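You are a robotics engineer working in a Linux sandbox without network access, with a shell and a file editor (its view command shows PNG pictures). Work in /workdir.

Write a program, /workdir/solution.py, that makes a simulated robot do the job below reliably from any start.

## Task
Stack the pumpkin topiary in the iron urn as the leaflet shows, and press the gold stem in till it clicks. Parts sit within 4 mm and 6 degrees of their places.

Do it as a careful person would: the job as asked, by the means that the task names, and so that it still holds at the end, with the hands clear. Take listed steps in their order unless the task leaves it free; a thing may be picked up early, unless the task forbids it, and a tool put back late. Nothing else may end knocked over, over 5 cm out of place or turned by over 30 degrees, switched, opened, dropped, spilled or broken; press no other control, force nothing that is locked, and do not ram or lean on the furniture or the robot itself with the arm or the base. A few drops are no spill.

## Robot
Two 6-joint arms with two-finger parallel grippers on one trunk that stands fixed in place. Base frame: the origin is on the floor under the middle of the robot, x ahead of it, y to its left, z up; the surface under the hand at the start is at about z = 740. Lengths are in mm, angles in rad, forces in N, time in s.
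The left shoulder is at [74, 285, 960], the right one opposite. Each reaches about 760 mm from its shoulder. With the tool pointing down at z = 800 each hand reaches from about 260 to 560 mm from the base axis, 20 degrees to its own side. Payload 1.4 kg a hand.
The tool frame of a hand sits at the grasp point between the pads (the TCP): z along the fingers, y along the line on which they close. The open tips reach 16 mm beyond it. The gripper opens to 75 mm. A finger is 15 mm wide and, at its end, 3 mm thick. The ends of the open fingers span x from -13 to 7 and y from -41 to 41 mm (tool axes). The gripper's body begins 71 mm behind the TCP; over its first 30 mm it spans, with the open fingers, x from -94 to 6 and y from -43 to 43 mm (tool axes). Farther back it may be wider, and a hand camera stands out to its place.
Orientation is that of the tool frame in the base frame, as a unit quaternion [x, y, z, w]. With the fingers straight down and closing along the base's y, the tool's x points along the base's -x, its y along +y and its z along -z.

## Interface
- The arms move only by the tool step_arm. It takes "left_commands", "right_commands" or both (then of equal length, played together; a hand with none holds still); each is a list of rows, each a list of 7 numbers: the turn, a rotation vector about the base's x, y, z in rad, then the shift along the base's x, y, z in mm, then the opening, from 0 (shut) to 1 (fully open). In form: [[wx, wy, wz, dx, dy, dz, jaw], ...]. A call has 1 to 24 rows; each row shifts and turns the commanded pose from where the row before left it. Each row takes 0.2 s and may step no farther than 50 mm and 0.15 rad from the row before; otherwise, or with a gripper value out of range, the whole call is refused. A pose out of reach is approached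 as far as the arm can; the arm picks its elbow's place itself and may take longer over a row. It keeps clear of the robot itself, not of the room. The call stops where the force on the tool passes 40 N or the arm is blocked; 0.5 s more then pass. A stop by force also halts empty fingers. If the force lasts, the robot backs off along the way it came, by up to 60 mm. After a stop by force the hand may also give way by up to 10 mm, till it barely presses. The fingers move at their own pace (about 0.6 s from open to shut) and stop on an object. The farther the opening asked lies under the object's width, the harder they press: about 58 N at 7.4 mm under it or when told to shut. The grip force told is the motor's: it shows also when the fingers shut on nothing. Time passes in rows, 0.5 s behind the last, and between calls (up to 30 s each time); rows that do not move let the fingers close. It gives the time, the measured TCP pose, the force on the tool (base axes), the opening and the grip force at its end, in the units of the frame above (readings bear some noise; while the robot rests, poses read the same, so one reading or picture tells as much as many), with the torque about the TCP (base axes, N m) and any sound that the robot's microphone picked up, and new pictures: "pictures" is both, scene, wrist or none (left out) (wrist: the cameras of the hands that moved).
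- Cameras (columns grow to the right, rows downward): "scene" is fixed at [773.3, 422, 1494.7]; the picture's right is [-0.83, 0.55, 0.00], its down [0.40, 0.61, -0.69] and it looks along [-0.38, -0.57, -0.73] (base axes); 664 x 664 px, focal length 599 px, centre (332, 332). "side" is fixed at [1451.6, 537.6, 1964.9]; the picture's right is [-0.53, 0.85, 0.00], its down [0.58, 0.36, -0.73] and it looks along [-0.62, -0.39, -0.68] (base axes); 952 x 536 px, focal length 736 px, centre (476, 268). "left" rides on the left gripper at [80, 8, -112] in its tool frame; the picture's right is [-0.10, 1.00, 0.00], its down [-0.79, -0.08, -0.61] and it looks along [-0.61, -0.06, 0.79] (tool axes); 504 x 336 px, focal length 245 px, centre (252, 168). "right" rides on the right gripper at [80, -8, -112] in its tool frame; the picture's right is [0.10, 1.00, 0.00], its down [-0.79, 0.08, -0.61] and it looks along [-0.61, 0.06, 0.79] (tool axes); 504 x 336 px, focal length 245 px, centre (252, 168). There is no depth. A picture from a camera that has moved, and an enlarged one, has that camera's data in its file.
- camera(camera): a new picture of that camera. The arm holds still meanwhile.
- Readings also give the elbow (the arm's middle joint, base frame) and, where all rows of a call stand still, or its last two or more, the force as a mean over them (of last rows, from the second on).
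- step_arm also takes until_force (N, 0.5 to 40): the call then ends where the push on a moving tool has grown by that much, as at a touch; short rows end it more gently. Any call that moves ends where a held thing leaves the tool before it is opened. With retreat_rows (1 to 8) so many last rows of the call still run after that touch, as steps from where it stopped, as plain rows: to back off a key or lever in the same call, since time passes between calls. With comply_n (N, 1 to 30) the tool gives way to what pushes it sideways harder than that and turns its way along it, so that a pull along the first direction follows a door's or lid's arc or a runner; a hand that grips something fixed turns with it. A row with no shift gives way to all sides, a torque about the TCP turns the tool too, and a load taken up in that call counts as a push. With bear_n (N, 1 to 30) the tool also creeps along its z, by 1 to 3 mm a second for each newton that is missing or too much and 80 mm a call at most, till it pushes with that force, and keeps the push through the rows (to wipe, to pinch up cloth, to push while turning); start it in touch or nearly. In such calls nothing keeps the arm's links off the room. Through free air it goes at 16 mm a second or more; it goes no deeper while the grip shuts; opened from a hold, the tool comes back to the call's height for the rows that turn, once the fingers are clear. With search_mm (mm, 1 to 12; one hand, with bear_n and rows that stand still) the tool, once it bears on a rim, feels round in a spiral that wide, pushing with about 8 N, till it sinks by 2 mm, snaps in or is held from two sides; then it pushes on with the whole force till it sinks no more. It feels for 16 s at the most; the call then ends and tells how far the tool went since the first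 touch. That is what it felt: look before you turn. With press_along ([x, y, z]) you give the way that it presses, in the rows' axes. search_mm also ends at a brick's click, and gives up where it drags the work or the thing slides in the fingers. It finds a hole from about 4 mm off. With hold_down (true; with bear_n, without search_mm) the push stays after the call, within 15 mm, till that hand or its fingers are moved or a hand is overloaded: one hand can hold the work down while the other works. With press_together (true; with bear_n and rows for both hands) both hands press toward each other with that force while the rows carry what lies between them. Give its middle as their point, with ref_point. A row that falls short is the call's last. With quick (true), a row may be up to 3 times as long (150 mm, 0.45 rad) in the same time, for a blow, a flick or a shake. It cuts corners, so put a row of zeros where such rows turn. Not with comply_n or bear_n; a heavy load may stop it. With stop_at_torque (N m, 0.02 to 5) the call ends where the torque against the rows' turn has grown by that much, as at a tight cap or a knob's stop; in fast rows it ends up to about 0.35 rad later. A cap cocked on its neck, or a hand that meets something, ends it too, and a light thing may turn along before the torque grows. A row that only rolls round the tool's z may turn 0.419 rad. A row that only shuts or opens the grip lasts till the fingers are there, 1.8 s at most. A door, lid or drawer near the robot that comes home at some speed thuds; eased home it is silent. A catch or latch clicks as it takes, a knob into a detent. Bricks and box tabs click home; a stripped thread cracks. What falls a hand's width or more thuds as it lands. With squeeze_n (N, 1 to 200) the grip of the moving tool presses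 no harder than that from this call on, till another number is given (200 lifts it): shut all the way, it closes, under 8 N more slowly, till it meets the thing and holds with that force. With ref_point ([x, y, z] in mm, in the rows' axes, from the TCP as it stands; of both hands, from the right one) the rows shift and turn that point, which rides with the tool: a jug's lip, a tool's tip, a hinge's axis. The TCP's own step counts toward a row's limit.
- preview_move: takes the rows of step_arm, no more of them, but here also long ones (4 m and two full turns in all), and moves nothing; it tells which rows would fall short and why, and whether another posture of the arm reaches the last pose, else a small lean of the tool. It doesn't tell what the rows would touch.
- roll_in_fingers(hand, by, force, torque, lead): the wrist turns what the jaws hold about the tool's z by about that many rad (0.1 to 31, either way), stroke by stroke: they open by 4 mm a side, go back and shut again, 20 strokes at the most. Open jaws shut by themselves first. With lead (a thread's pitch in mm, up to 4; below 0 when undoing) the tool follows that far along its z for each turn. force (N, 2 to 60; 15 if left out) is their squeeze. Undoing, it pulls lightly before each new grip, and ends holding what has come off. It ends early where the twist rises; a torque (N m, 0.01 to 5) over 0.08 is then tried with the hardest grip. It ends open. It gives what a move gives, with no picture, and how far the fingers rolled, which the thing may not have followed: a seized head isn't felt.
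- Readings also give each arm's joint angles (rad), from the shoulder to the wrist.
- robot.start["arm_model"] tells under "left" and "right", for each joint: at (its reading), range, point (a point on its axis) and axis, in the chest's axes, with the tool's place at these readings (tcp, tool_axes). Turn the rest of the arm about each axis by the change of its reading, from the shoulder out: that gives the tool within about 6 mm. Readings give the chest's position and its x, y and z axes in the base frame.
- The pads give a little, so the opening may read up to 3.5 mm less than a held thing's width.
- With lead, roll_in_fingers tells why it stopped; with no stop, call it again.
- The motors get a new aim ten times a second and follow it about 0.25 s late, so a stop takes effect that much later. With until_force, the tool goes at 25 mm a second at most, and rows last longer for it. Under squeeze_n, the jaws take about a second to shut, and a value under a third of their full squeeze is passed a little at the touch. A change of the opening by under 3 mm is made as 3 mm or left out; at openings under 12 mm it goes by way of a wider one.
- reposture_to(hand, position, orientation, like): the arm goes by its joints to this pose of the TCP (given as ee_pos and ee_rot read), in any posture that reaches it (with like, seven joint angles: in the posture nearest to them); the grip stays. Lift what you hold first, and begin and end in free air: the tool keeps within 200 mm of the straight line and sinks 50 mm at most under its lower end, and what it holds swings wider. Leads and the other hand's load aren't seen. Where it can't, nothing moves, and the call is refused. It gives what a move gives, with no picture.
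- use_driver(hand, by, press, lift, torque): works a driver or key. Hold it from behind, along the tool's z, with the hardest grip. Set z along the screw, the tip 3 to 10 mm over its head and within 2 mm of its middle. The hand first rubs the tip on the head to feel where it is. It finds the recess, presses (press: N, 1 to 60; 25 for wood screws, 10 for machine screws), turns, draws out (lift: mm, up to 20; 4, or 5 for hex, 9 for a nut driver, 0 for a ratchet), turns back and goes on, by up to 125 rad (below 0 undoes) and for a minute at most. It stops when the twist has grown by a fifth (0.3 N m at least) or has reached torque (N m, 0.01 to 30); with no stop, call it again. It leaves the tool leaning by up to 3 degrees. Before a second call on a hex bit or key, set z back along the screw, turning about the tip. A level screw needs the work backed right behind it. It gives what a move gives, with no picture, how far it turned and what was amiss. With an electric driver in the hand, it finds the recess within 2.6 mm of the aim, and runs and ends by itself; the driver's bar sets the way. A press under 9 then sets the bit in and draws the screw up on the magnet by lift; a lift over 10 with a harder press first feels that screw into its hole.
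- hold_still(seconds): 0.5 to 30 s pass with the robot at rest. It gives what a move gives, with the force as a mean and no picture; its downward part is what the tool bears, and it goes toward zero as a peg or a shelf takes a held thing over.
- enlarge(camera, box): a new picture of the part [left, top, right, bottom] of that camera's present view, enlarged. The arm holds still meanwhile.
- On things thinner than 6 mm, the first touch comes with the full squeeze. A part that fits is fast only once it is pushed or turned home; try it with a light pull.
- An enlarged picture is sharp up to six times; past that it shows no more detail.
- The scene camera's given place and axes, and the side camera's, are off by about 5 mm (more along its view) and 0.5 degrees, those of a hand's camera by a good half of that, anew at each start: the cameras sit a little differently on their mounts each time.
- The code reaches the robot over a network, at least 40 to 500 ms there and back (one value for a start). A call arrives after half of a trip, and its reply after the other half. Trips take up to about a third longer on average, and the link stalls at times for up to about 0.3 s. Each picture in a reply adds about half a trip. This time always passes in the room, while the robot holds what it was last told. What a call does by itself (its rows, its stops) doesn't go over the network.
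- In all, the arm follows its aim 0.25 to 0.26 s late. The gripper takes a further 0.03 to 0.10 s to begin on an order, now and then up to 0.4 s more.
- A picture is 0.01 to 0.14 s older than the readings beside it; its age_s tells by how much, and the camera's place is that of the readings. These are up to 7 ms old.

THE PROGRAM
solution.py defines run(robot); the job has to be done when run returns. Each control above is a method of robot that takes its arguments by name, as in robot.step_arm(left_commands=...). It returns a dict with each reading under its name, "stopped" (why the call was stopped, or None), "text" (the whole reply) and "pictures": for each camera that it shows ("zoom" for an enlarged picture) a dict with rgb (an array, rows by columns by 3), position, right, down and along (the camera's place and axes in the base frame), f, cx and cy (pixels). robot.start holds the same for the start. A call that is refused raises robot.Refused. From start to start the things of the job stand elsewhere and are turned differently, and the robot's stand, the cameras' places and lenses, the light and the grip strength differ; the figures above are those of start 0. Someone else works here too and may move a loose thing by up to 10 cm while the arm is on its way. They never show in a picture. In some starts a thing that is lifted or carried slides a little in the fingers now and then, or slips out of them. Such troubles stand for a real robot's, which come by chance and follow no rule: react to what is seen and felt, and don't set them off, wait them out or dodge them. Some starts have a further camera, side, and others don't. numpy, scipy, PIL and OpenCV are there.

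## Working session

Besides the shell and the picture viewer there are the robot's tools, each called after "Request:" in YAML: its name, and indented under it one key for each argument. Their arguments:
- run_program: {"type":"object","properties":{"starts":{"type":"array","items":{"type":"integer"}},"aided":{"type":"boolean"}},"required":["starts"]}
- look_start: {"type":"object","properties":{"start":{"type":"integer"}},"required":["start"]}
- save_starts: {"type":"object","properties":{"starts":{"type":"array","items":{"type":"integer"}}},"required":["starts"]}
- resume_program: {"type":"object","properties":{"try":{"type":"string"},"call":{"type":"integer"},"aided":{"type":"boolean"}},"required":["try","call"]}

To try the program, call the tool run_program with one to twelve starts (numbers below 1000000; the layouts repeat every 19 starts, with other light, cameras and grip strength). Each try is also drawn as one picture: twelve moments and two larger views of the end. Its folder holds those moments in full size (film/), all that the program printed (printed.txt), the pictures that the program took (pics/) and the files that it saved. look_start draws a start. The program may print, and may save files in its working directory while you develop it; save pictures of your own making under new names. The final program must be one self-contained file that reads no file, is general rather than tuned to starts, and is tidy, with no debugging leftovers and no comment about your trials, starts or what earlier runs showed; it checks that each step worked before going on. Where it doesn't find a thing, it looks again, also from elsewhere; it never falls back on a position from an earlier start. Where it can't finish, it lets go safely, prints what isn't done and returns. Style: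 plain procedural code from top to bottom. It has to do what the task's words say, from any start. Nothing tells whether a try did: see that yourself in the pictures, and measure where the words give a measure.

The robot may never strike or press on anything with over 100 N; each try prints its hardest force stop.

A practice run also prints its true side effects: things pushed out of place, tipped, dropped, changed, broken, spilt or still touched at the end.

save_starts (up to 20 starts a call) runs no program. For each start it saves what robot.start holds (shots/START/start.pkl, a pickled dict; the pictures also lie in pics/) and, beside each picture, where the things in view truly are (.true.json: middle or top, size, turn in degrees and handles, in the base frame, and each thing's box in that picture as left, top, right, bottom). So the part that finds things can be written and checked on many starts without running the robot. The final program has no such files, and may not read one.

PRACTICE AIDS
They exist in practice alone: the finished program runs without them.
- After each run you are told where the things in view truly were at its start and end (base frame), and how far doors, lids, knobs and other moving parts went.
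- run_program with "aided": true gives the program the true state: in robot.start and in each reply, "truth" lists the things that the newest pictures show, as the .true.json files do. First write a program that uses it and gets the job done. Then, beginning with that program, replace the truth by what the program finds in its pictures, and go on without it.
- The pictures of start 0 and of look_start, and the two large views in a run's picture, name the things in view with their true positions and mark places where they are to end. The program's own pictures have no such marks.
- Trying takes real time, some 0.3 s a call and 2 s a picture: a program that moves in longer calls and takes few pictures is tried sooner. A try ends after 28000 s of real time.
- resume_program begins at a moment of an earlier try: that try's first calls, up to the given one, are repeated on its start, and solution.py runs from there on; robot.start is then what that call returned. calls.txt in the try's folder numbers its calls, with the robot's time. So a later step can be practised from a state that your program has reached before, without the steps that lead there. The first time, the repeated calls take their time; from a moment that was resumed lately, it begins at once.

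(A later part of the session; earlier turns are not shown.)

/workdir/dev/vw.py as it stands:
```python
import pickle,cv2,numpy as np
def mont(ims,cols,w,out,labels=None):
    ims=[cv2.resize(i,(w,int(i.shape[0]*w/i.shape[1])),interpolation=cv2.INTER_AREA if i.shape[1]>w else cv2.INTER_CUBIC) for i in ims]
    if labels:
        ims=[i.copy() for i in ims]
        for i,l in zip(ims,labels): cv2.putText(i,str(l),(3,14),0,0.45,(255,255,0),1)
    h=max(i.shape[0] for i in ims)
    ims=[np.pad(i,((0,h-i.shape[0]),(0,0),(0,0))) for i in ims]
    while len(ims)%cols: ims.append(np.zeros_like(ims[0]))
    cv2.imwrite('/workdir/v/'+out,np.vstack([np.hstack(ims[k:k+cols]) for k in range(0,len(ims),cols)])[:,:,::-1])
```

```bash
cd /workdir && cat parts/7_move.py parts/8_job.py
```

```text
# ---------------------------------------------------------------- moving

STILL = np.zeros(6)


def send(hand, steps, pace=48.0, **options):
    """Move the commanded pose by these steps; False if the arm was stopped or fell short."""
    if not np.isfinite(steps).all():
        return False
    rows = []
    for step in steps:
        count = int(max(norm(step[:3]) / pace, norm(step[3:]) / min(0.145, pace / 180))) + 1
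        row = np.r_[step[3:] / count, step[:3] / count, now[hand + " jaw"] / FULL_OPENING]
        rows += [row.tolist()] * count
    for first in range(0, len(rows), 24):
        commands = {hand + "_commands": rows[first:first + 24]}
        reply = take_readings(now["robot"].step_arm(**commands, **options))
        now["clicked"] = now["clicked"] or "click" in reply["text"]
        if reply["stopped"] or "out of reach" in reply["text"]:
            return False
    return True


def set_jaw(hand, opening, **options):
    if abs(opening - now[hand + " jaw"]) > 1 or options:
        now[hand + " jaw"] = opening
        send(hand, [STILL] * 4, **options)


def travel(hand, goal):
    """Bring the arm to a posture along a free path, starting and stopping gently."""
    for direct in (True, False, False):
        path = find_path(hand, goal, direct) if np.isfinite(goal).all() else None
        if path is None:
            continue
        tools = [read_pose(hand)]
        for start, end in zip(path, path[1:]):
            probe = link_frames(np.linspace(start, end, 9))[:, 6]
            steps = np.array([gap(a, b) for a, b in zip(probe, probe[1:])])
            rows = 8 * np.maximum(norm(steps[:, :3], axis=1) / 26, norm(steps[:, 3:], axis=1) / 0.09)
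            share = (1 - np.cos(np.linspace(0, np.pi, int(rows.max()) + 3)[1:, None])) / 2
            tools += list(shoulder(hand) @ link_frames(start + share * (end - start))[:, 6])
        if send(hand, [gap(a, b) for a, b in zip(tools, tools[1:])] + [STILL]):
            return True
        if now["stopped"]:
            break
    return False


def step_to(hand, tool):
    """The step from the arm's reading to where the tool truly stands at this pose."""
    joints = joints_for(hand, tool)
    if not np.isfinite(joints).all():
        return np.full(6, np.nan)
    return gap(read_pose(hand), shoulder(hand) @ link_frames(joints)[6])


def ease_off(hand, pushed):
    """Take back a push, all but what the joints' friction holds."""
    if norm(pushed[:3]) > 9:
        send(hand, [-pushed * (1 - 3 / norm(pushed[:3]))], pace=8)


def reach(hand, tool, tolerance=0.7):
    """Move the tool straight to a pose nearby, and make up for friction and sag."""
    pushed = np.zeros(6)
    for count in range(9):
        step = step_to(hand, tool)
        if norm(step[:3] * (1, 1, 0.6)) < tolerance and norm(step[3:]) < tolerance * DEG:
            return True
        if count == 8 or (count and norm((pushed + step)[:3]) > 15 + tolerance):
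            break
        pushed += step * bool(count)
        if not send(hand, [step] if count else [step, STILL], pace=9):
            return False
    if pushed[:3] @ step[:3] > 0.7 * norm(pushed[:3]):
        ease_off(hand, pushed)
    return norm(step[:3]) < 2 + tolerance


def holding(hand):
    """Whether the fingers stand apart by about the width of what they took."""
    name = held(hand)
    return name is not None and 0.6 < now[hand + "_opening"] / grip_width(name) < 1.35


def tool_for(name, frame, height=0.0):
    """Where the tool has to be for the thing that it holds to stand this high over a pose."""
    return shift(0, 0, height) @ frame @ inv(poses[name])


def height_over(name, seat):
    return where(name)[Z, 3] - seat[Z, 3]


def lower(hand, name, seat, entry, to_click=False):
    """Let a held thing down onto its seat, or press it in till it clicks; tells if it got there."""
    pushed, now["clicked"] = np.zeros(6), False
    for _ in range(60):
        height = height_over(name, seat)
        entered = height < entry - 3
        stride = 5.0 if entered or height > entry + 7 else 2.0
        if to_click and entered:
            done = now["clicked"] or now[hand + "_ft_force"][Z] > 33 or pushed[Z] < -80 or height < -10
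        else:
            done, stride = height < 0.9 or pushed[Z] < -14, np.clip(height - 0.3, 1.5, stride)
        if done or not holding(hand):
            break
        aside = step_to(hand, tool_for(name, seat, height)) * (0.6 if entered else 1.0)
        step = aside + step_to(hand, shift(0, 0, -stride) @ where(TOOL[hand]))
        before = read_pose(hand)
        if not send(hand, [step / 2] * 2):
            pushed[:] = 0
            break
        pushed += step - gap(before, read_pose(hand))
    home = now["clicked"] if to_click else height_over(name, seat) < 2.5
    ease_off(hand, pushed)
    return home and holding(hand)


def let_go(hand, name, parent):
    """Open the fingers and withdraw them from a thing, which now belongs to its parent."""
    hand_over(name, parent)
    set_jaw(hand, open_width(name))
    reach(hand, way_out(where(TOOL[hand]), hover_height(name)), 3)
# ---------------------------------------------------------------- the job

# The leaflet's steps: each part, and the height of its place over the urn's foot.
STACK = (("dowel", 79.5), ("red collar", 98), ("orange pumpkin", 112),
         ("dowel", 145.5), ("yellow collar", 164), ("white pumpkin", 178),
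         ("dowel", 205.5), ("brown collar", 224), ("green pumpkin", 238), ("gold stem", 278))
ON_TABLE = ("red collar", "yellow collar", "orange pumpkin", "urn", "white pumpkin",
            "green pumpkin", "brown collar", "dowel holder", "stem rest", "gold stem")
TABLE_MIDDLE = np.array([450.0, 0.0, TABLE])


def fixed_cameras():
    return [camera for camera in lenses if camera not in SIDE]


def watch(hand, target, keep_off):
    """Bring an arm to a high posture on its own side, with its camera on the target."""
    return any(travel(hand, joints) for joints in viewpoints(hand, target, keep_off)[:5])


def stack_top():
    """The highest thing of the stack, and the middle of its top."""
    names = ["urn"] + [name for name in found() if parents[name] == "urn"]
    tops = [carry(where(name), [(0, 0, extent(name)[2])])[0] for name in names]
    return max(zip(names, tops), key=lambda entry: entry[1][Z])


def rest(hand):
    """Take an arm out of the other one's way, to where it watches the stack."""
    target = stack_top()[1] if "urn" in poses else TABLE_MIDDLE
    return watch(hand, target, 190) or watch(hand, target, 110)


def search_for(names, cameras):
    """Seek these things in a whole picture of each camera; returns those still missing."""
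    for camera in cameras:
        if any(name not in poses for name in names):
            picture = snapshot(camera)
            sight_all(picture)
            for name in names:
                if name not in poses:
                    seek(picture, name)
    return [name for name in names if name not in poses]


def search_around(names, rounds):
    """Go on seeking with the hands' cameras on ever other parts of the table."""
    for _ in range(rounds):
        for hand in SIDE:
            if any(name not in poses for name in names) and held(hand) is None:
                watch(hand, TABLE_MIDDLE + random.uniform((-220, -60, 0), (120, 400, 0)) * (1, SIDE[hand], 1), 0)
                search_for(names, [hand, "scene"])
                rest(hand)
    return [name for name in names if name not in poses]


def find_again(name, cameras):
    """Seek a thing that isn't where it was; of the turns that look alike it keeps the nearest."""
    before = where(name) if name in found() else None
    poses.pop(name, None)
    if search_for([name], cameras + fixed_cameras()):
        return False
    if before is not None and kind(name) in ("urn", "holder"):
        period = SYMMETRY[kind(name)]
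        turn = heading(before) - heading(poses[name])
        poses[name] = poses[name] @ spin(Z, period * np.round(turn / period))
    return True


def survey():
    """Find the things, and get to know the arms' errors by them."""
    pictures = {camera: snapshot(camera) for camera in lenses}
    for hand in SIDE:
        sight(pictures[hand], TOOL[hand])
    places = leaflet_places()
    evidence = sum(leaflet_evidence(picture, places) for picture in pictures.values())
    assume("leaflet", places[evidence.argmax()], None, doubt(1, 1, 1, 1))
    for name in ON_TABLE:
        seek(pictures["scene"], name)
    for hand in SIDE:
        sight_all(pictures[hand])
    for hand in SIDE:
        rest(hand)
    for hand in SIDE:
        watch(hand, TABLE_MIDDLE + (-40, 170 * SIDE[hand], 0), 60)
        picture = snapshot(hand)
        sight(picture, TOOL[hand])
        sight_all(picture)
        for name in ON_TABLE:
            if name not in poses:
                seek(picture, name)
        rest(hand)
    search_for(ON_TABLE, list(lenses))
    search_around(ON_TABLE, 1)
    missing = search_around([name for name in ON_TABLE if name != "stem rest"], 4)
    for dowel, x in zip(DOWELS, (-55, 0, 55)):
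        assume(dowel, shift(x, 0, 6), "dowel holder", doubt(0.4, 0.3, 1.0, 0.1))
    if not missing:
        now["area"] = ConvexHull([where(name)[:2, 3] for name in found()])
    return missing


def choose_front():
    """The urn's foot is square; count as its front the side that suits the stem best."""
    fronts = [poses["urn"] @ spin(Z, turn) for turn in (0, 90 * DEG)]
    costs = [best_transfer("gold stem", seats_at("gold stem", front @ shift(0, 0, STACK[-1][1])), 11)[0]
             for front in fronts]
    poses["urn"] = fronts[int(np.argmin(costs))]


def place_of(height):
    """A place on the stack: upright, over the middle of what is now its top."""
    urn, top = where("urn"), stack_top()[1]
    return pose(urn[:3, :3], np.r_[top[:2], urn[Z, 3] + height])


def entry_of(name, height):
    """How far a part goes down from where it first meets the stack."""
    top = max([extent("urn")[2]] + [below + extent(DOWELS[0] if part == "dowel" else part)[2]
                                    for part, below in STACK if below < height])
    return top - height - extent(name)[1]


def pick(hand, name, grasp):
    """Come over a thing, check that it is still there, grip it and lift it."""
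    set_jaw(hand, open_width(name))
    hover = shift(0, 0, hover_height(name))
    if not travel(hand, joints_for(hand, hover @ where(name) @ grasp)):
        return False
    group = [name] + ["dowel holder"] * (parents[name] == "dowel holder")
    if not look(hand, *group) & set(group) and not sight_all(snapshot(hand)) & set(group):
        find_again(group[-1], [hand])
        return False
    for share, tolerance in ((1, 4), (0.45, 2)):
        if not reach(hand, shift(0, 0, share * hover_height(name)) @ where(name) @ grasp, tolerance):
            return False
    if not look(hand, name) & set(group) or not reach(hand, where(name) @ grasp):
        reach(hand, hover @ where(name) @ grasp, 3)
        return False
    support = parents[name]
    set_jaw(hand, 0, squeeze_n=60 if kind(name) == "stem" else 40)
    send(hand, [STILL] * 3)
    hand_over(name, TOOL[hand])
    if not holding(hand):
        let_go(hand, name, support)
        loosen(name, doubt(4, 1, 1, 6))
        return False
    grip = grasp[:3, 3] + grasp[:3, 2] * 8
    poses[name][Y, 3] -= carry(poses[name], [grip])[0, Y]
    loosen(name, freedom(name) * (0.8 if kind(name) == "stem" else 0.35))
    if support:
        loosen(support, doubt(1, 0, 0, 1))
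    reach(hand, hover @ where(TOOL[hand]), 3)
    return holding(hand)


def lay_down(hand, name, spot, drop=0.0):
    """Put what the hand holds on the table; it may be let go a little above it."""
    if not travel(hand, joints_for(hand, tool_for(name, spot, drop + 30))) or not holding(hand):
        return False
    loosen(name, freedom(name) / 2)
    look(hand, name)
    if not reach(hand, tool_for(name, spot, drop + 8), 2):
        return False
    lower(hand, name, shift(0, 0, drop) @ spot, -9)
    if not holding(hand):
        return False
    let_go(hand, name, None)
    settled = pose(spot[:3, :3], np.r_[poses[name][:2, 3], spot[Z, 3]])
    assume(name, settled, None, resting_poses(name)[1] * (0.3, 0.3, 1, 1, 1, 1))
    look(hand, name)
    return True


def put_aside(hand):
    """Free a hand of what it holds, on the handiest free spot; forget what it has lost."""
    name = held(hand)
    send(hand, [STILL] * 4)
    for drop in (0, 0, 4, 4, 12, 30):
        if holding(hand):
            spots = free_spots(name, 400)
            seats = shift(0, 0, drop) @ spots, norm(spots[:, :3, 3] - where(name)[:3, 3], axis=1) / 300
            cost, seat = placing_costs(hand, name, inv(poses[name])[None], seats, 0, surroundings(hand))
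            if np.isfinite(cost[0]) and lay_down(hand, name, shift(0, 0, -drop) @ seat[0], drop):
                return
    if not holding(hand):
        del poses[name]
        set_jaw(hand, FULL_OPENING)


def cross_check(hand, *names):
    """See these things from the hand and from elsewhere, till two cameras have shown each."""
    counts = dict.fromkeys(names, 0)
    for camera in [hand, OTHER[hand]] + fixed_cameras():
        if min(counts.values()) < 2:
            for name in look(camera, *names) & set(names):
                counts[name] += 1
    return counts


def line_up(hand, name, height):
    """Hold a part just over its place, by what the cameras show; returns its seat, or None."""
    base, entry, clearance = stack_top()[0], entry_of(name, height), 14
    for _ in range(4):
        frames, penalties = seats_at(name, place_of(height), lax=True)
        penalties = penalties + [0.3 * norm(gap(where(name), frame)[3:]) for frame in frames]
        cost, seat = placing_costs(hand, name, inv(poses[name])[None], (frames, penalties), entry,
                                   surroundings(hand, base))
        if not np.isfinite(cost[0]):
            return None
        turn, tool = inv(place_of(height)) @ seat[0], tool_for(name, seat[0], entry + clearance)
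        step = gap(where(TOOL[hand]), tool)
        if norm(step[:3]) + 150 * norm(step[3:]) > 30:
            travel(hand, joints_for(hand, tool))
        if not holding(hand) or not reach(hand, tool, 2 if clearance > 5 else 1):
            return None
        loosen(name, freedom(name) * (0.5 if clearance > 5 else 0.15))
        views = cross_check(hand, name, base)
        if not views[base]:
            find_again("urn", [OTHER[hand]])
        if not views[name] or not views[base]:
            return None
        miss = gap(where(name), place_of(height) @ turn)
        if clearance <= 5 and norm(miss[:2]) < 2.5 and norm(miss[3:]) < 3 * DEG:
            break
        clearance = 5 if norm(miss[:2]) < 7 and norm(miss[3:]) < 5 * DEG else 14
    return place_of(height) @ turn


def unsettle():
    """A touch may shift and turn whatever is on the stack."""
    loosen("urn", doubt(0.3, 0, 0, 0.3))
    for name in found():
        if parents[name] == "urn":
            loosen(name, doubt(0.7, 0.1, 0.5, 2.5))


def centre(hand, name, seat):
    """Bring a part that is on the stack onto the urn's axis, so that the play doesn't add up."""
    offset = where("urn")[:2, 3] - seat[:2, 3]
    reach(hand, tool_for(name, shift(*offset) @ seat, 0.8), 0.6)


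def centre_top(hand):
    """By the stem that has clicked in, bring the top of the stack onto the urn's axis."""
    for _ in range(3):
        loosen("gold stem", freedom("gold stem") / 3)
        cross_check(hand, "gold stem", "green pumpkin")
        offset = where("urn")[:2, 3] - where("gold stem")[:2, 3]
        if norm(offset) < 1:
            return
        reach(hand, shift(*offset) @ where(TOOL[hand]), 0.6)
        unsettle()


def insert(hand, name, height):
    """Set a held part on the stack; if it doesn't go down all the way, lift it and aim anew."""
    stem, entry = kind(name) == "stem", entry_of(name, height)
    for _ in range(5):
        if not holding(hand) or "urn" not in poses:
            break
        seat = line_up(hand, name, height)
        if seat is None or not reach(hand, tool_for(name, seat, entry + 3.5), 0.6):
            continue
        home = lower(hand, name, seat, entry, to_click=stem)
        unsettle()
        if home:
            centre_top(hand) if stem else centre(hand, name, seat)
            let_go(hand, name, "urn")
            poses[name][Z, 3] = height
            loosen(name, doubt(0.5, 1.0, 1.5, 2))
            return True
        reach(hand, shift(0, 0, entry + 12 - height_over(name, seat)) @ where(TOOL[hand]), 3)
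    return False


def misfit(name, height):
    """How far a part is from its place, as a share of the 4 mm and 6 degrees allowed."""
    frame = relative(name, "urn")[0]
    return max(norm(frame[:3, 3] - (0, 0, height)) / 4, lean(frame) / (6 * DEG))


def watch_stack():
    """Keep both hands' cameras on the stack as it grows."""
    for hand in SIDE:
        points = carry(inv(where(hand)), stack_top()[1] + [(0, 0, -20), (0, 0, 50)])
        if not in_view(lenses[hand], project(lenses[hand], points), 25).all():
            rest(hand)


def add_part(name, height):
    """Bring one part to its place, and see that it sits there."""
    allowed = 0.75
    for _ in range(10):
        for lost in [thing for thing in ("urn", "dowel holder", name) if thing not in poses]:
            if not find_again(lost, list(SIDE)) and search_around([lost], 3):
                return False
        watch_stack()
        cost, hand, grasp, spot = best_plan(name, place_of(height), entry_of(name, height))
        if not np.isfinite(cost):
            for hand in SIDE:
                rest(hand)
                sight_all(snapshot(hand))
            continue
        moved = pick(hand, name, grasp) and (insert(hand, name, height) if spot is None
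                                             else lay_down(hand, name, spot))
        if not moved:
            now["failed"].setdefault((hand, name), []).append(grasp)
        if held(hand):
            put_aside(hand)
        if held(hand):
            return False
        stacked = moved and spot is None
        views = cross_check(hand, name)[name] if stacked else 0
        rest(hand)
        if stacked and kind(name) == "stem":
            return True
        if stacked and not views and not cross_check(hand, name)[name]:
            del poses[name]
        elif stacked and misfit(name, height) < allowed:
            return True
        elif stacked:
            allowed = min(allowed + 0.15, 1)
    return False


def handiest_dowel(height):
    loose = [name for name in DOWELS if name in found() and parents[name] != "urn"]
    seats = seats_at("dowel", place_of(height))
    return min(loose, key=lambda name: best_transfer(name, seats, entry_of(name, height))[0])


def run(robot):
    begin(robot)
    now.update({hand + " jaw": FULL_OPENING for hand in SIDE}, clicked=False, failed={})
    missing = survey()
    if missing:
        print("Not done: nothing is stacked, as these were not found:", ", ".join(missing))
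        return
    choose_front()
    heights = {}
    for number, (part, height) in enumerate(STACK):
        name = handiest_dowel(height) if part == "dowel" else part
        if not add_part(name, height):
            print("Not done:", ", ".join(part for part, _ in STACK[number:]))
            return
        heights[name] = height
    shown = [name for name in heights if name not in DOWELS]
    for camera in lenses:
        look(camera, "urn", *shown)
    askew = [name for name in shown if misfit(name, heights[name]) > 1]
    if askew:
        print("Not done: the stem has clicked in, but these sit askew:", ", ".join(askew))
    else:
        print("The topiary is stacked and the stem has clicked in.")
```

```bash
cd /workdir && cat dev/hooks.py dev/rp.py dev/lg.sh dev/r4.py dev/p1.py; ls dev runs runs/012*start7 | head -120
```

```text
# ================= development hooks =================
import pickle, time, functools, traceback
np.set_printoptions(precision=2, suppress=True, linewidth=220)
OUT = open('out.txt', 'w'); STATES = []; DEPTH = [0]; CALLS = [0]; TRUTH = {}
def say(*a): print('%6.1f' % now.get('time', 0), '  ' * DEPTH[0], *a, file=OUT, flush=True)
def brief(x):
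    if isinstance(x, np.ndarray):
        if x.shape == (4, 4): return 'P%s/%.0f/%.0f' % (x[:3, 3].round(1), np.degrees(lean(x)), np.degrees(heading(x)))
        return str(x) if x.size < 8 else 'arr%s' % (x.shape,)
    if isinstance(x, (tuple, list)): return '(' + ', '.join(brief(y) for y in x[:10]) + ')'
    if isinstance(x, set): return '{' + ','.join(sorted(n[:3] + n.split()[-1][:1] for n in x)) + '}'
    if isinstance(x, dict): return x.get('camera') or str(list(x.values()))[:40]
    if isinstance(x, float): return '%.2f' % x
    return str(x)
def trace(fn, enter=False, extra=None, skip=lambda r: False):
    f = globals()[fn]
    def g(*a, **k):
        if enter: say('>', fn, *[brief(x) for x in a]); DEPTH[0] += 1
        t = time.process_time()
        try: r = f(*a, **k)
        finally: DEPTH[0] -= enter
        if not skip(r): say('<' if enter else '-', fn, *([] if enter else [brief(x) for x in a]), '=', brief(r), extra(*a) if extra else '', '[%.1fs]' % (time.process_time() - t) if time.process_time() - t > 2 else '')
        return r
    globals()[fn] = g
TN = {'iron topiary urn': 'urn', 'red leaf collar': 'red collar', 'yellow leaf collar': 'yellow collar', 'brown leaf collar': 'brown collar', 'large orange stacking pumpkin': 'orange pumpkin', 'medium white stacking pumpkin': 'white pumpkin', 'small green stacking pumpkin': 'green pumpkin', 'topiary leaflet': 'leaflet'}
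def middle(n):
    P = MESHES[n]['points']; c = (P.min(0) + P.max(0)) / 2 if kind(n) != 'stem' else np.array([2, 0, 13.3])
    return carry(where(n), [c])[0]
def err(n):
    if n not in found(): return '--'
    T = now.get('truth') or []; T = T['things'] if isinstance(T, dict) else T
    ts = [t for t in T if TN.get(t['name'], t['name']) == ('dowel' if n in DOWELS else n)]
    if not ts: return ''
    t = min(ts, key=lambda t: norm(t['centre'] - middle(n)))
    return 'e%s t%d/%d' % ((middle(n) - t['centre']).round(1), np.degrees(lean(where(n))), t['tilt'])
_take = take_readings
def take_readings(reply):
    CALLS[0] += 1
    odd = [l for l in reply['text'].split('\n') if not l.startswith(('left_', 'right_', 'chest', 'time', 'left joints', 'right joints', 'truth')) and 'pictures' not in reply or False]
    odd = [l for l in reply['text'].split('\n') if any(w in l for w in ('reach', 'stop', 'sound', 'click', 'thud', 'hear', 'left the'))]
    if odd or reply.get('stopped'): say('!!', CALLS[0], reply.get('stopped'), odd)
    return _take(reply)
_snap = snapshot
def snapshot(camera, box=None):
    p = _snap(camera, box)
    STATES.append(dict(call=CALLS[0], camera=camera, f=p['f'], centre=p['centre'], now={k: v for k, v in now.items() if k not in ('robot', 'pictures', 'text', 'area')}, poses={k: v.copy() for k, v in poses.items()}, parents=dict(parents), errors={k: v.copy() for k, v in errors.items()}, lenses={k: dict(v) for k, v in lenses.items()}, cov=covariance[np.triu_indices(len(covariance))].copy()))
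    if 'area' in now: STATES[-1]['area_pts'] = now['area'].points
    say('pic', CALLS[0], camera, box); return p
_fit = fit_outline; FITS = []
def fit_outline(*a):
    r = _fit(*a)
    if r: FITS.append(r)
    return r
_sight = sight
def sight(picture, name, *a, **k):
    FITS.clear(); r = _sight(picture, name, *a, **k)
    if FITS:
        f = max(FITS, key=lambda f: f['support'])
        say('    ', 'ok ' if r else 'NO ', name, '+' * (len(FITS) > 1), 'sup %.2f col %.2f sur %.1f sh %.2f' % (f['support'], f['colour'], f['surprise'], f['share']), err(name) if name in MESHES else '')
    return r
def hinfo(hand, *a): return 'tcp %s F %s open %.1f' % (where(TOOL[hand])[:3, 3].round(1), now[hand + '_ft_force'], now[hand + '_opening'])
for fn in ('survey', 'add_part', 'pick', 'insert', 'line_up', 'lay_down', 'put_aside', 'find_again', 'search_around'): trace(fn, True)
for fn in ('best_transfer', 'best_detour', 'seek', 'watch', 'choose_front'): trace(fn)
trace('misfit', extra=lambda n, h: brief(relative(n, 'urn')[0]) + ' ' + err(n))
trace('cross_check'); trace('centre', True); trace('centre_top', True)
trace('travel', extra=hinfo); trace('find_path', skip=lambda r: r is not None and len(r) == 2)
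trace('reach', extra=lambda h, t, *a: 'miss %s' % (gap(where(TOOL[h]), t) * [1, 1, 1, 57, 57, 57]).round(1))
SEAT = []
def off(): return ' off %s' % (gap(SEAT[1], where(SEAT[0])) * [1, 1, 1, 57, 57, 57]).round(1)
_lower = lower
def lower(h, n, s, *a, **k):
    SEAT[:] = n, s
    return _lower(h, n, s, *a, **k)
trace('lower', True, extra=lambda h, n, s, *a: off())
trace('set_jaw', extra=hinfo)
_send = send
def send(hand, steps, **k):
    r = _send(hand, steps, **k)
    if any(f.name == 'lower' for f in traceback.extract_stack()[-3:]): say(' step', (sum(steps) * [1, 1, 1, 57, 57, 57]).round(1), 'F', now[hand + '_ft_force'], off())
    return r
_run = run
def run(robot):
    try: _run(robot)
    except Exception: say(traceback.format_exc()); print(traceback.format_exc()[-600:])
    finally:
        say('errors', {k: np.degrees(v).round(1) for k, v in errors.items()}, 'cpu', time.process_time())
        with open('states.pkl', 'wb') as f: pickle.dump(STATES, f)
"""replay helper: from rp import *; R=Run('010_start2'); p=R.load(748)"""
import sys,pickle,glob,json,numpy as np,cv2
from PIL import Image
np.set_printoptions(precision=2, suppress=True, linewidth=200)
src="\n\n".join(open(f).read() for f in sorted(glob.glob('/workdir/parts/[0-9]_*.py')))
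exec(compile(src,'sol','exec'))
sys.path.insert(0,'/workdir/dev')
from vw import mont
class Fake:
    def camera(s,camera): return {"pictures":{camera:s.shot}}
    def enlarge(s,camera,box): return {"pictures":{"zoom":s.shot}}
class Run:
    def __init__(s,run):
        s.run=run; s.S={st['call']:st for st in pickle.load(open(f'/workdir/runs/{run}/states.pkl','rb'))}
    def restore(s,call):
        st=s.S[call]
        for t,k in ((poses,'poses'),(parents,'parents'),(errors,'errors'),(lenses,'lenses')):
            t.clear(); t.update({a:(b.copy() if hasattr(b,'copy') else b) for a,b in st[k].items()})
        covariance[:]=0; covariance[np.triu_indices(len(covariance))]=st['cov']; covariance[:]+=np.triu(covariance,1).T
        now.clear(); now.update(st['now'])
        if len(found())>5: now['area']=ConvexHull([where(n)[:2,3] for n in found()]) if 'area_pts' not in st else ConvexHull(st['area_pts'])
    def pic(s,call,restore=True):
        st=s.S[call]
        if restore: s.restore(call)
        else: take_readings({k:v for k,v in st['now'].items() if k.startswith(('left_','right_','time','truth'))})
        f=sorted([x for x in glob.glob(f'/workdir/runs/{s.run}/pics/*.png') if '/000_' not in x],key=lambda x:int(x.split('/')[-1].split('_')[0]))[sorted(s.S).index(call)]
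        rgb=np.array(Image.open(f).convert('RGB')); r=Fake(); r.shot=dict(rgb=rgb,f=st['f'],cx=st['centre'][0],cy=st['centre'][1]); now['robot']=r
        p=snapshot(st['camera']); p['rgb']=rgb; return p
def draw(p,names=None,k=1):
    im=cv2.resize(p['rgb'],None,fx=k,fy=k,interpolation=cv2.INTER_CUBIC); b=scenery(p['camera'])
    for n in names or found():
        e=relative(n,p['camera'])[0]; l=outline(p,n,e,b)
        if l:
            for u,v in project(p,carry(e,l['points']))*k: cv2.circle(im,(int(u),int(v)),0,(0,255,255),-1)
    return im
TN = {'iron topiary urn': 'urn', 'red leaf collar': 'red collar', 'yellow leaf collar': 'yellow collar', 'brown leaf collar': 'brown collar', 'large orange stacking pumpkin': 'orange pumpkin', 'medium white stacking pumpkin': 'white pumpkin', 'small green stacking pumpkin': 'green pumpkin', 'topiary leaflet': 'leaflet'}
def middle(n):
    P = MESHES[n]['points']; c = (P.min(0) + P.max(0)) / 2 if kind(n) != 'stem' else np.array([2, 0, 13.3])
    return carry(where(n), [c])[0]
def err(n):
    T = now.get('truth') or []; T = T['things'] if isinstance(T, dict) else T
    ts = [t for t in T if TN.get(t['name'], t['name']) == ('dowel' if n in DOWELS else n)]
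    if not ts or n not in found(): return ''
    t = min(ts, key=lambda t: norm(t['centre'] - middle(n)))
    return 'e%s t%d/%d' % ((middle(n) - t['centre']).round(1), np.degrees(lean(where(n))), t['tilt'])
VERB=[True]
_bf=best_fit
def best_fit(p,name,g,slack,b):
    f=_bf(p,name,g,slack,b)
    if f and VERB[0] in (True,name): print('     fit',name,'slack' if slack.any() else 'tight','sup %.2f col %.2f sur %.1f sh %.2f'%(f['support'],f['colour'],f['surprise'],f['share']))
    return f
#!/bin/bash
# usage: lg.sh run from to [pattern to drop]
awk -v a=${2:-0} -v b=${3:-99999} '$1+0>=a && $1+0<=b' /workdir/runs/$1/out.txt | grep -vE "${4:- ok  | pic |find_path|watch|best_transfer.*dowel}" | sed 's/  */ /g; s/ pumpkin//g; s/ collar//g' | cut -c1-${5:-175}
exec(open('/workdir/dev/rp.py').read())
R=Run(sys.argv[1]); ims=[]; L=[]
cs=sorted(R.S)
for c in map(int,sys.argv[2:]):
    p=R.pic(c); nx=cs[min(cs.index(c)+1,len(cs)-1)]
    st=R.S[nx]; keep={k:v for k,v in now.items()}; R.restore(nx); now.update(keep)
    ims.append(draw(p)); L.append('%d %s'%(c,p['camera']))
mont(ims,4,450,'a.png',L)
exec(open('/workdir/dev/lib.py').read())
places=leaflet_places()
def setup(s,side=1):
    R=Fake(load_start(s));begin(R);pic=snapshot('scene');ev=leaflet_evidence(pic,places)
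    assume('leaflet',places[ev.argmax()],None,doubt(1,1,1,1));d=0
    for t in shot_truth(s):
        n=tname(t);T=shift(*t['centre'][:2],t['foot_top_z'][0])@spin(Z,t['yaw']*DEG)
        if n=='dowel': n=DOWELS[d];d+=1
        if n=='gold stem': T=shift(*t['centre'][:2],740)@spin(Z,(t['yaw']+8)*DEG)@attitudes(n)[0][0]
        if n!='leaflet': assume(n,T,None,doubt(1,1,1,1))
    now['failed']={}
    now["area"] = ConvexHull([where(name)[:2, 3] for name in found()])
def setq(h,q):
    T=shoulder(h)@link_frames(q)[6];now[h+'_ee_pos']=T[:3,3];now[h+'_ee_rot']=Rotation.from_matrix(T[:3,:3]).as_quat()
    a=q*(-SIDE[h],1,1,1,SIDE[h],SIDE[h])+(0,0,0,0,np.pi/2,0);now[h+'_joint angles']=[a[0],a[1],0,*a[2:]]
PATHS=[]
def travel(h,q):
    p=find_path(h,q,True);PATHS.append(len(p) if p else 0)
    if p: setq(h,q)
    else:
        balls=np.r_[arm_balls(h,now[h+'_opening']),load_balls(h)];J=np.linspace(read_joints(h),q,12);c,r=clearances(h,J,balls,surroundings(h))
        print('\n',h,J[0],J[-1]);[print(r[i].min().round(),balls[r[i].argmin()],c[i,r[i].argmin()].round()) for i in range(12)]
    return bool(p)
if __name__=='__main__':
  for s in map(int,sys.argv[1:]):
    setup(s);out=[];t0=time.time();PATHS.clear()
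    ok=[rest(h) for h in SIDE];print(s,ok,where('urn')[:2,3],[where(h)[:3,3].round() for h in SIDE],end='')
    choose_front()
    for n,z in STACK:
        if n=='dowel': n=handiest_dowel(z)
        o=n[:3]
        for k in range(3):
            c,h,g,spot=best_plan(n,place_of(z),entry_of(n,z))
            o+=' %s%.1f/%d'%(h[0],c,np.degrees(np.arccos(-g[2,2]))) if h and c<99 else ' ----'
            if not c<99: break
            a=travel(h,joints_for(h,shift(0,0,hover_height(n))@where(n)@g));assume(n,inv(g),TOOL[h],doubt(1,1,1,1))
            e=entry_of(n,z) if spot is None else 16
            seat=spot if spot is not None else placing_costs(h,n,g[None],seats_at(n,place_of(z),True),e,surroundings(h))[1][0]
            b=travel(h,joints_for(h,shift(0,0,e+14)@seat@g));assume(n,seat,None,doubt(1,1,1,1));setq(h,joints_for(h,way_out(seat@g,hover_height(n))))
            if spot is None: hand_over(n,'urn')
            c=rest(h);o+='' if a and b and c else ' PATH%d%d%d'%(a,b,c)
            if spot is None: break
        assume(n,shift(0,0,z),'urn',doubt(1,1,1,1));out.append(o)
    print('  %.0fs'%(time.time()-t0),' | '.join(out),''.join(map(str,PATHS)),flush=True)
dev:
P.json
ST.pkl
am.py
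c1.py
col.pkl
f1.py
f2.py
f3.py
f4.py
fr2.py
fr3.py
fric.py
g1.py
g2.py
g3.py
g4.py
geo.py
hooks.py
lg.sh
lib.py
ls.py
ls2.py
m.py
o1.txt
o2.txt
o4.txt
o8.txt
p1.py
r1.py
r2.py
r3.py
r4.py
rp.py
s1.py
s2.py
sf.py
shape.py
st_006_start4.pkl
st_006_start8.pkl
stations.py
t1.py
t2.py
t3.py
t4.py
t5.py
t6.py
vw.py

runs:
002_start13
005_start4
006_start4
006_start8
007_start4
008_start4
009_start0
010_start2
010_start7
011_start2
011_start7
011_start9
012_start1
012_start12
012_start2
012_start5
012_start7
012_start8

runs/012_start7:
calls.txt
film
film.png
out.txt
pics
printed.txt
solution.py
states.pkl
```

View /workdir/start0/pics/000_scene.png

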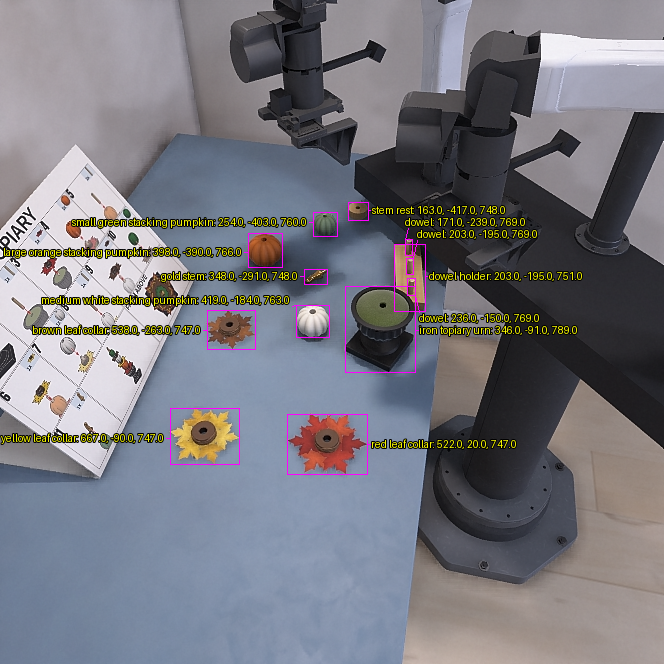

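```bash
cd /workdir && grep -n "snap\|> add_part gold" runs/012_start*/out.txt | cut -c1-200; dev/lg.sh 012_start8 $(grep "> add_part gold" runs/012_start8/out.txt | awk '{print $1}') 9999 " ok  | pic |find_path|watch|NO " 170 | head -90
```

```text
runs/012_start1/out.txt:919: 704.1  > add_part gold stem 278
runs/012_start12/out.txt:799: 649.4  > add_part gold stem 278
runs/012_start2/out.txt:930: 550.4  > add_part gold stem 278
runs/012_start2/out.txt:1720:1165.2        !! 1040 None ['heard: snap']
runs/012_start5/out.txt:943: 667.4  > add_part gold stem 278
runs/012_start5/out.txt:1044: 795.0        !! 561 None ['heard: snap']
runs/012_start8/out.txt:902: 560.8  > add_part gold stem 278
runs/012_start8/out.txt:1021: 654.7        !! 572 None ['heard: snap']
 560.8 - travel right [ 0.24 -1.11 2.57 0.41 0.74 0.7 ] = True tcp [ 250.2 -160.4 1054.5] F [0.5, -0.1, 1.3] open 65.1 
 560.8 - misfit green 238 = 0.22 P[ -0. 0.5 237.3]/0/-0 e[-10.7 -2. -0.6] t0/0 
 560.8 < add_part = True [2.6s]
 560.8 > add_part gold stem 278
 560.8 - best_transfer gold stem (arr(2, 4, 4), [0. 0.]) 10.90 = (1.53, right, P[ 6.1 12. 11.8]/85/-117, None) 
 560.8 > pick right gold stem P[ 6.1 12. 11.8]/85/-117
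 563.2 - set_jaw right 25.00 = None tcp [ 250.6 -160.4 1054.6] F [0.9, 0.3, -0.3] open 25.1 
 570.2 - travel right [ 0.61 0.48 2.02 0.71 0.09 -0.57] = True tcp [ 264.2 -120.4 799.9] F [-0.2, -0.4, 0.1] open 25.1 
 570.2 - reach right P[ 261.9 -119.5 799.5]/169/-172 4 = True miss [-2.4 0.9 -0.2 -3.3 1.1 -0.5] 
 571.7 - reach right P[ 261.9 -119.5 777.5]/169/-172 2 = True miss [ 0.8 0.6 -1.2 -0.1 -0.4 0. ] 
 574.7 - reach right P[ 262.1 -119.9 759.6]/169/-173 = True miss [-0.5 -0.1 0.4 -0.3 0.3 0. ] 
 576.2 - set_jaw right 0 = None tcp [ 261. -120. 759.] F [1.0, -1.1, 2.1] open 9.9 
 579.9 - reach right P[ 261. -120. 799.]/169/-172 3 = True miss [-1.4 -0.1 1. -0. -0.1 0. ] 
 579.9 < pick = True 
 579.9 > insert right gold stem 278
 579.9 > line_up right gold stem 278
 588.1 - travel right [ 0.57 -0.08 2.51 -1.07 0.76 -0.22] = True tcp [ 342.6 17.6 1059.3] F [0.0, -0.7, 0.1] open 9.9 
 589.0 - reach right P[ 339.5 17.7 1053.9]/85/76 2 = True miss [ 0.6 0.4 1.1 -0.2 -0.3 -0.2] 
 589.0 - cross_check right gold stem green = [2, 2] 
 591.3 - reach right P[ 339.4 17.3 1043.6]/83/57 1 = True miss [-0. -0.3 1.3 0. 0.2 0.2] 
 591.3 - cross_check right gold stem green = [2, 2] 
 591.3 < line_up = P[ 342.1 30.5 1018.1]/0/-167 
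 596.8 - reach right P[ 338.9 17.4 1041.9]/83/57 0.60 = True miss [-0.3 -0.1 -0.4 0.1 0.1 -0.2] 
 596.8 > lower right gold stem P[ 342.1 30.5 1018.1]/0/-167 10.90
 597.7 step [-0.3 -0.1 -1.9 0.1 0.1 -0.2] F [-1.2, -0.1, 1.0] off [ 0.5 0.8 17. 0.4 -0.6 -0.4]
 598.7 step [-0.1 -0.7 -1.9 -0.4 0.6 0.4] F [0.0, -0.1, -0.4] off [ 0.1 -0.2 13.8 0.2 0. -0.1]
 599.6 step [-0. 0.3 -1.9 -0.2 -0. 0. ] F [-0.4, 0.1, 0.1] off [ 0. 0.3 10.5 -0.3 0.1 -0. ]
 600.6 step [-0.2 -0.5 -2.1 0.3 -0.1 0. ] F [0.6, -0.3, 1.6] off [ 0.3 0.2 11.5 0.3 -0.2 0. ]
 601.6 step [-0.2 -0.1 -1.9 -0.3 0.2 -0.1] F [-0.3, 0.3, -0.8] off [-0.7 0.2 8.1 -0.2 0.3 -0. ]
 602.5 step [ 0.5 -0.3 -2.1 0.2 -0.3 0. ] F [-1.9, -0.8, 1.6] off [ 0.6 -0.5 7.6 0.1 -0.1 0. ]
 603.5 step [-0.4 0.4 -4.9 -0. 0.1 -0. ] F [0.1, 0.3, 0.3] off [-0. 0.4 2. -0.1 -0. 0. ]
 604.4 step [-0. -0.2 -5. 0. 0. -0. ] F [0.0, -0.6, 1.1] off [ 0.7 0.8 1.3 0.5 -0.7 0. ]
 605.4 step [-0.3 -0.3 -4.9 -0.3 0.4 -0. ] F [0.4, -0.3, 1.4] off [ 0.7 0.8 0.8 0.9 -1.4 -0.1]
 606.4 step [-0. -0.2 -4.8 -0.5 0.8 0.1] F [0.0, 0.7, 1.5] off [ 1.1 0.2 0.8 1. -1.5 0. ]
 607.3 step [-0.3 0.2 -4.7 -0.6 0.9 0. ] F [0.8, -0.5, 1.6] off [ 0. 1.5 0.6 1.1 -1.5 0.1]
 608.3 step [ 0.4 -0.6 -4.7 -0.7 0.9 -0.1] F [-0.9, 0.6, 4.8] off [ 1.4 -0.4 -0.2 0.9 -1.5 -0.3]
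 609.3 step [-0.5 0.5 -4.7 -0.6 0.9 0.2] F [-1.1, -0.8, 4.0] off [ 1.8 0.5 -0.2 0.9 -1.5 -0. ]
 610.2 step [-0.7 0. -4.7 -0.6 0.9 0. ] F [-0.3, -0.2, 4.5] off [ 1.2 0.9 -0.4 0.9 -1.3 0. ]
 611.2 step [-0.4 -0.3 -4.8 -0.5 0.8 -0. ] F [-1.0, -0.8, 4.6] off [ 1.2 0.5 -0.7 0.9 -1.3 0. ]
 612.1 step [-0.4 -0. -4.7 -0.5 0.8 -0. ] F [-1.0, 0.0, 5.4] off [ 1.9 0.8 -0.9 1.1 -1.4 -0. ]
 613.1 step [-0.8 -0.2 -4.7 -0.6 0.8 0. ] F [-1.0, -0.8, 6.5] off [ 2.2 0.8 -1.2 1.1 -1.4 -0. ]
 614.1 step [-1. -0.2 -4.7 -0.6 0.8 0. ] F [0.2, -0.1, 6.2] off [ 2. 1.2 -1.3 1. -1.3 -0. ]
 615.0 step [-0.8 -0.4 -4.8 -0.6 0.8 0. ] F [-0.5, -0.2, 7.4] off [ 1.4 1.4 -1.7 1.1 -1.1 0.1]
 616.0 step [-0.5 -0.5 -4.7 -0.6 0.7 -0.1] F [0.3, -0.9, 7.7] off [ 1.5 1.5 -1.9 1.1 -1.4 -0.1]
 617.0 step [-0.5 -0.6 -4.8 -0.7 0.8 0.1] F [-1.0, -0.5, 7.6] off [ 2.1 0.5 -2.6 0.9 -1.3 -0.1]
 617.9 step [-0.9 -0. -4.8 -0.5 0.8 0.1] F [-1.5, 0.2, 9.2] off [ 1.6 2. -3. 0.8 -1.3 -0.1]
 618.9 step [-0.7 -0.9 -4.8 -0.5 0.8 0.1] F [-0.3, -1.1, 9.7] off [ 2. 2.1 -3.7 1. -1.3 -0. ]
 619.9 step [-0.8 -1. -4.8 -0.6 0.8 0. ] F [-1.1, -0.9, 10.0] off [ 2.6 1.5 -4.3 0.9 -1.4 -0.1]
 620.8 step [-1.2 -0.6 -4.8 -0.6 0.8 0.1] F [0.1, 0.1, 8.9] off [ 1.9 2.3 -4.2 0.7 -1.3 -0. ]
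 623.6 step [ 10.6 7.7 80.1 10.5 -14.6 -1. ] F [-0.7, -0.7, 0.5] off [ 2.8 1.8 0.9 1.7 -2.5 -0.4]
 623.6 < lower = False off [ 2.8 1.8 0.9 1.7 -2.5 -0.4] 
 625.9 - reach right P[ 341.3 19. 1049.9]/80/50 3 = True miss [-2.1 0.1 2. 0.2 -0.2 0.3] 
 625.9 > line_up right gold stem 278
 626.9 - reach right P[ 338.9 17.4 1052.4]/83/57 2 = True miss [-0.3 -1.3 -1.7 -0.5 0.6 -0.3] 
 626.9 - cross_check right gold stem green = [2, 2] 
 630.8 - reach right P[ 339.6 17.5 1043.2]/82/60 1 = True miss [ 0.4 -0.5 1.2 -0.1 -0. -0.1] 
 630.8 - cross_check right gold stem green = [2, 2] 
 630.8 < line_up = P[ 342.5 30.7 1018.1]/0/-166 
 630.8 - reach right P[ 339.2 17.8 1041.6]/82/60 0.60 = True miss [ 0. -0.1 -0. -0.2 0. -0.2] 
 630.8 > lower right gold stem P[ 342.5 30.7 1018.1]/0/-166 10.90
 632.2 step [ 0.1 -0. -1.9 -0.2 0. -0.2] F [1.2, 0.4, -2.0] off [ 1.1 -0.3 11.6 -0.1 0.4 -0.1]
 633.2 step [-1.3 0.2 -2. 0.1 -0.4 0.1] F [-0.1, -0.1, 0.8] off [ 1.2 0.5 15. 0.6 -0.6 -0.1]
 634.2 step [-0.9 -0.3 -1.8 -0.6 0.6 0.1] F [0.2, 0.6, 0.4] off [ 1.1 0.5 11.5 -0. -0. -0.1]
 635.1 step [-1.1 -0.5 -2. 0. 0. 0.1] F [0.6, -1.0, 0.1] off [-0.3 0.1 9.1 -0.2 0.1 -0.1]
 636.1 step [ 0.2 -0.1 -2. 0.2 -0.2 0.1] F [0.0, -0.8, 1.1] off [-0.9 -0.2 9.1 -0. -0.1 -0. ]
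 637.1 step [ 0.9 0.2 -2. 0. 0. 0.1] F [0.2, -0.5, 0.6] off [ 0.4 -0.3 8.4 0.2 -0.3 -0.1]
 638.0 step [-0.2 0.4 -1.9 -0.2 0.3 0.1] F [-1.2, 0.1, 0.3] off [ 0.6 0.3 7.5 0.3 -0.5 -0.1]
 639.1 step [-0.3 -0. -4.9 -0.2 0.3 0.1] F [-2.0, -1.1, 1.0] off [ 0.8 -1.2 1.1 -0.3 0.2 -0.1]
 640.1 step [-0.6 0.7 -5. 0.2 -0.1 0.1] F [0.0, -0.1, 1.5] off [-0.4 0.5 0.8 0.2 -0.5 0.2]
 641.0 step [ 0.3 -0.2 -4.9 -0.1 0.3 -0.1] F [0.1, -0.8, 2.2] off [ 1.1 1. 0.6 0.8 -1.3 0.1]
 642.0 step [-0.4 -0.3 -4.8 -0.5 0.8 -0. ] F [0.4, -0.3, 1.6] off [ 0.8 0.4 0.4 1.3 -1.6 0.1]
 643.0 step [-0.1 0.2 -4.7 -0.7 0.9 -0.1] F [-0.3, -0.1, 1.5] off [ 0.3 0.2 0.2 1. -1.5 0.1]
 643.9 step [ 0.2 0.2 -4.7 -0.6 0.9 -0. ] F [-1.5, -1.9, 3.3] off [ 0.3 0.6 -0.2 1. -1.4 0. ]
 644.9 step [ 0.1 -0.1 -4.7 -0.6 0.8 0. ] F [0.5, -0.9, 3.1] off [ 1.5 1. 0.1 1. -1.3 -0.3]
 645.8 step [-0.5 -0.3 -4.8 -0.6 0.8 0.2] F [0.0, -0.4, 4.2] off [ 1.3 1. -0.1 0.9 -1.2 -0.3]
 646.8 step [-0.5 -0.3 -4.8 -0.6 0.7 0.2] F [-0.6, -0.5, 5.5] off [ 1.2 0.8 -0.9 1.1 -1.4 -0. ]
 647.8 step [-0.4 -0.1 -4.7 -0.7 0.8 0. ] F [-0.3, -1.4, 5.2] off [ 1.4 0.9 -1. 1. -1.5 0. ]
 648.7 step [-0.5 -0.2 -4.7 -0.6 0.9 -0. ] F [-1.1, -1.2, 5.5] off [ 1.9 1.3 -1.4 0.9 -1.3 0.1]
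 649.7 step [-0.8 -0.5 -4.7 -0.6 0.8 -0. ] F [0.7, -0.6, 6.4] off [ 2. 1.2 -1.7 0.8 -1.3 -0. ]
 650.7 step [-0.9 -0.4 -4.8 -0.5 0.8 0. ] F [-0.3, -0.6, 7.3] off [ 1.9 1.6 -1.8 1.1 -1.2 0.1]
 651.8 step [-0.8 -0.6 -4.7 -0.6 0.7 -0. ] F [-0.3, 0.1, 6.5] off [ 1.3 1.8 -2.1 1. -1.5 0. ]
 652.8 step [-0.4 -0.7 -4.7 -0.6 0.9 -0. ] F [0.0, -1.0, 7.2] off [ 0.7 2. -2.5 0.9 -1.3 0. ]
 653.8 step [-0.1 -0.9 -4.8 -0.5 0.8 0. ] F [-1.1, -1.0, 8.7] off [ 2.4 0.9 -3.6 0.7 -1.2 -0. ]
 654.7 step [-1.2 -0.3 -4.8 -0.4 0.7 0. ] F [-0.2, -2.0, 8.8] off [ 2.4 1.8 -3.9 0.9 -1.2 -0. ]
 654.7 !! 572 None ['heard: snap']
 655.7 step [-1.1 -0.8 -4.8 -0.6 0.7 0. ] F [0.1, -0.8, 9.1] off [ 2.8 1.2 -5. 0.8 -1.2 -0.2]
 656.7 step [-1.4 -0.5 -4.8 -0.5 0.7 0.1] F [-0.8, -2.5, 9.4] off [ 1.7 1.1 -5.3 1. -1.4 -0.1]
 659.4 step [ 11.6 5.9 80.7 10.5 -14.2 -0.8] F [0.1, -1.1, -0.5] off [ 1.5 0.6 -0.1 1.9 -2.4 -0.1]
 659.4 < lower = False off [ 1.5 0.6 -0.1 1.9 -2.4 -0.1] 
 661.8 - reach right P[ 340.3 18. 1049.5]/79/54 3 = True miss [-0.4 -0.8 0.3 -0. -0.1 -0.3] 
```

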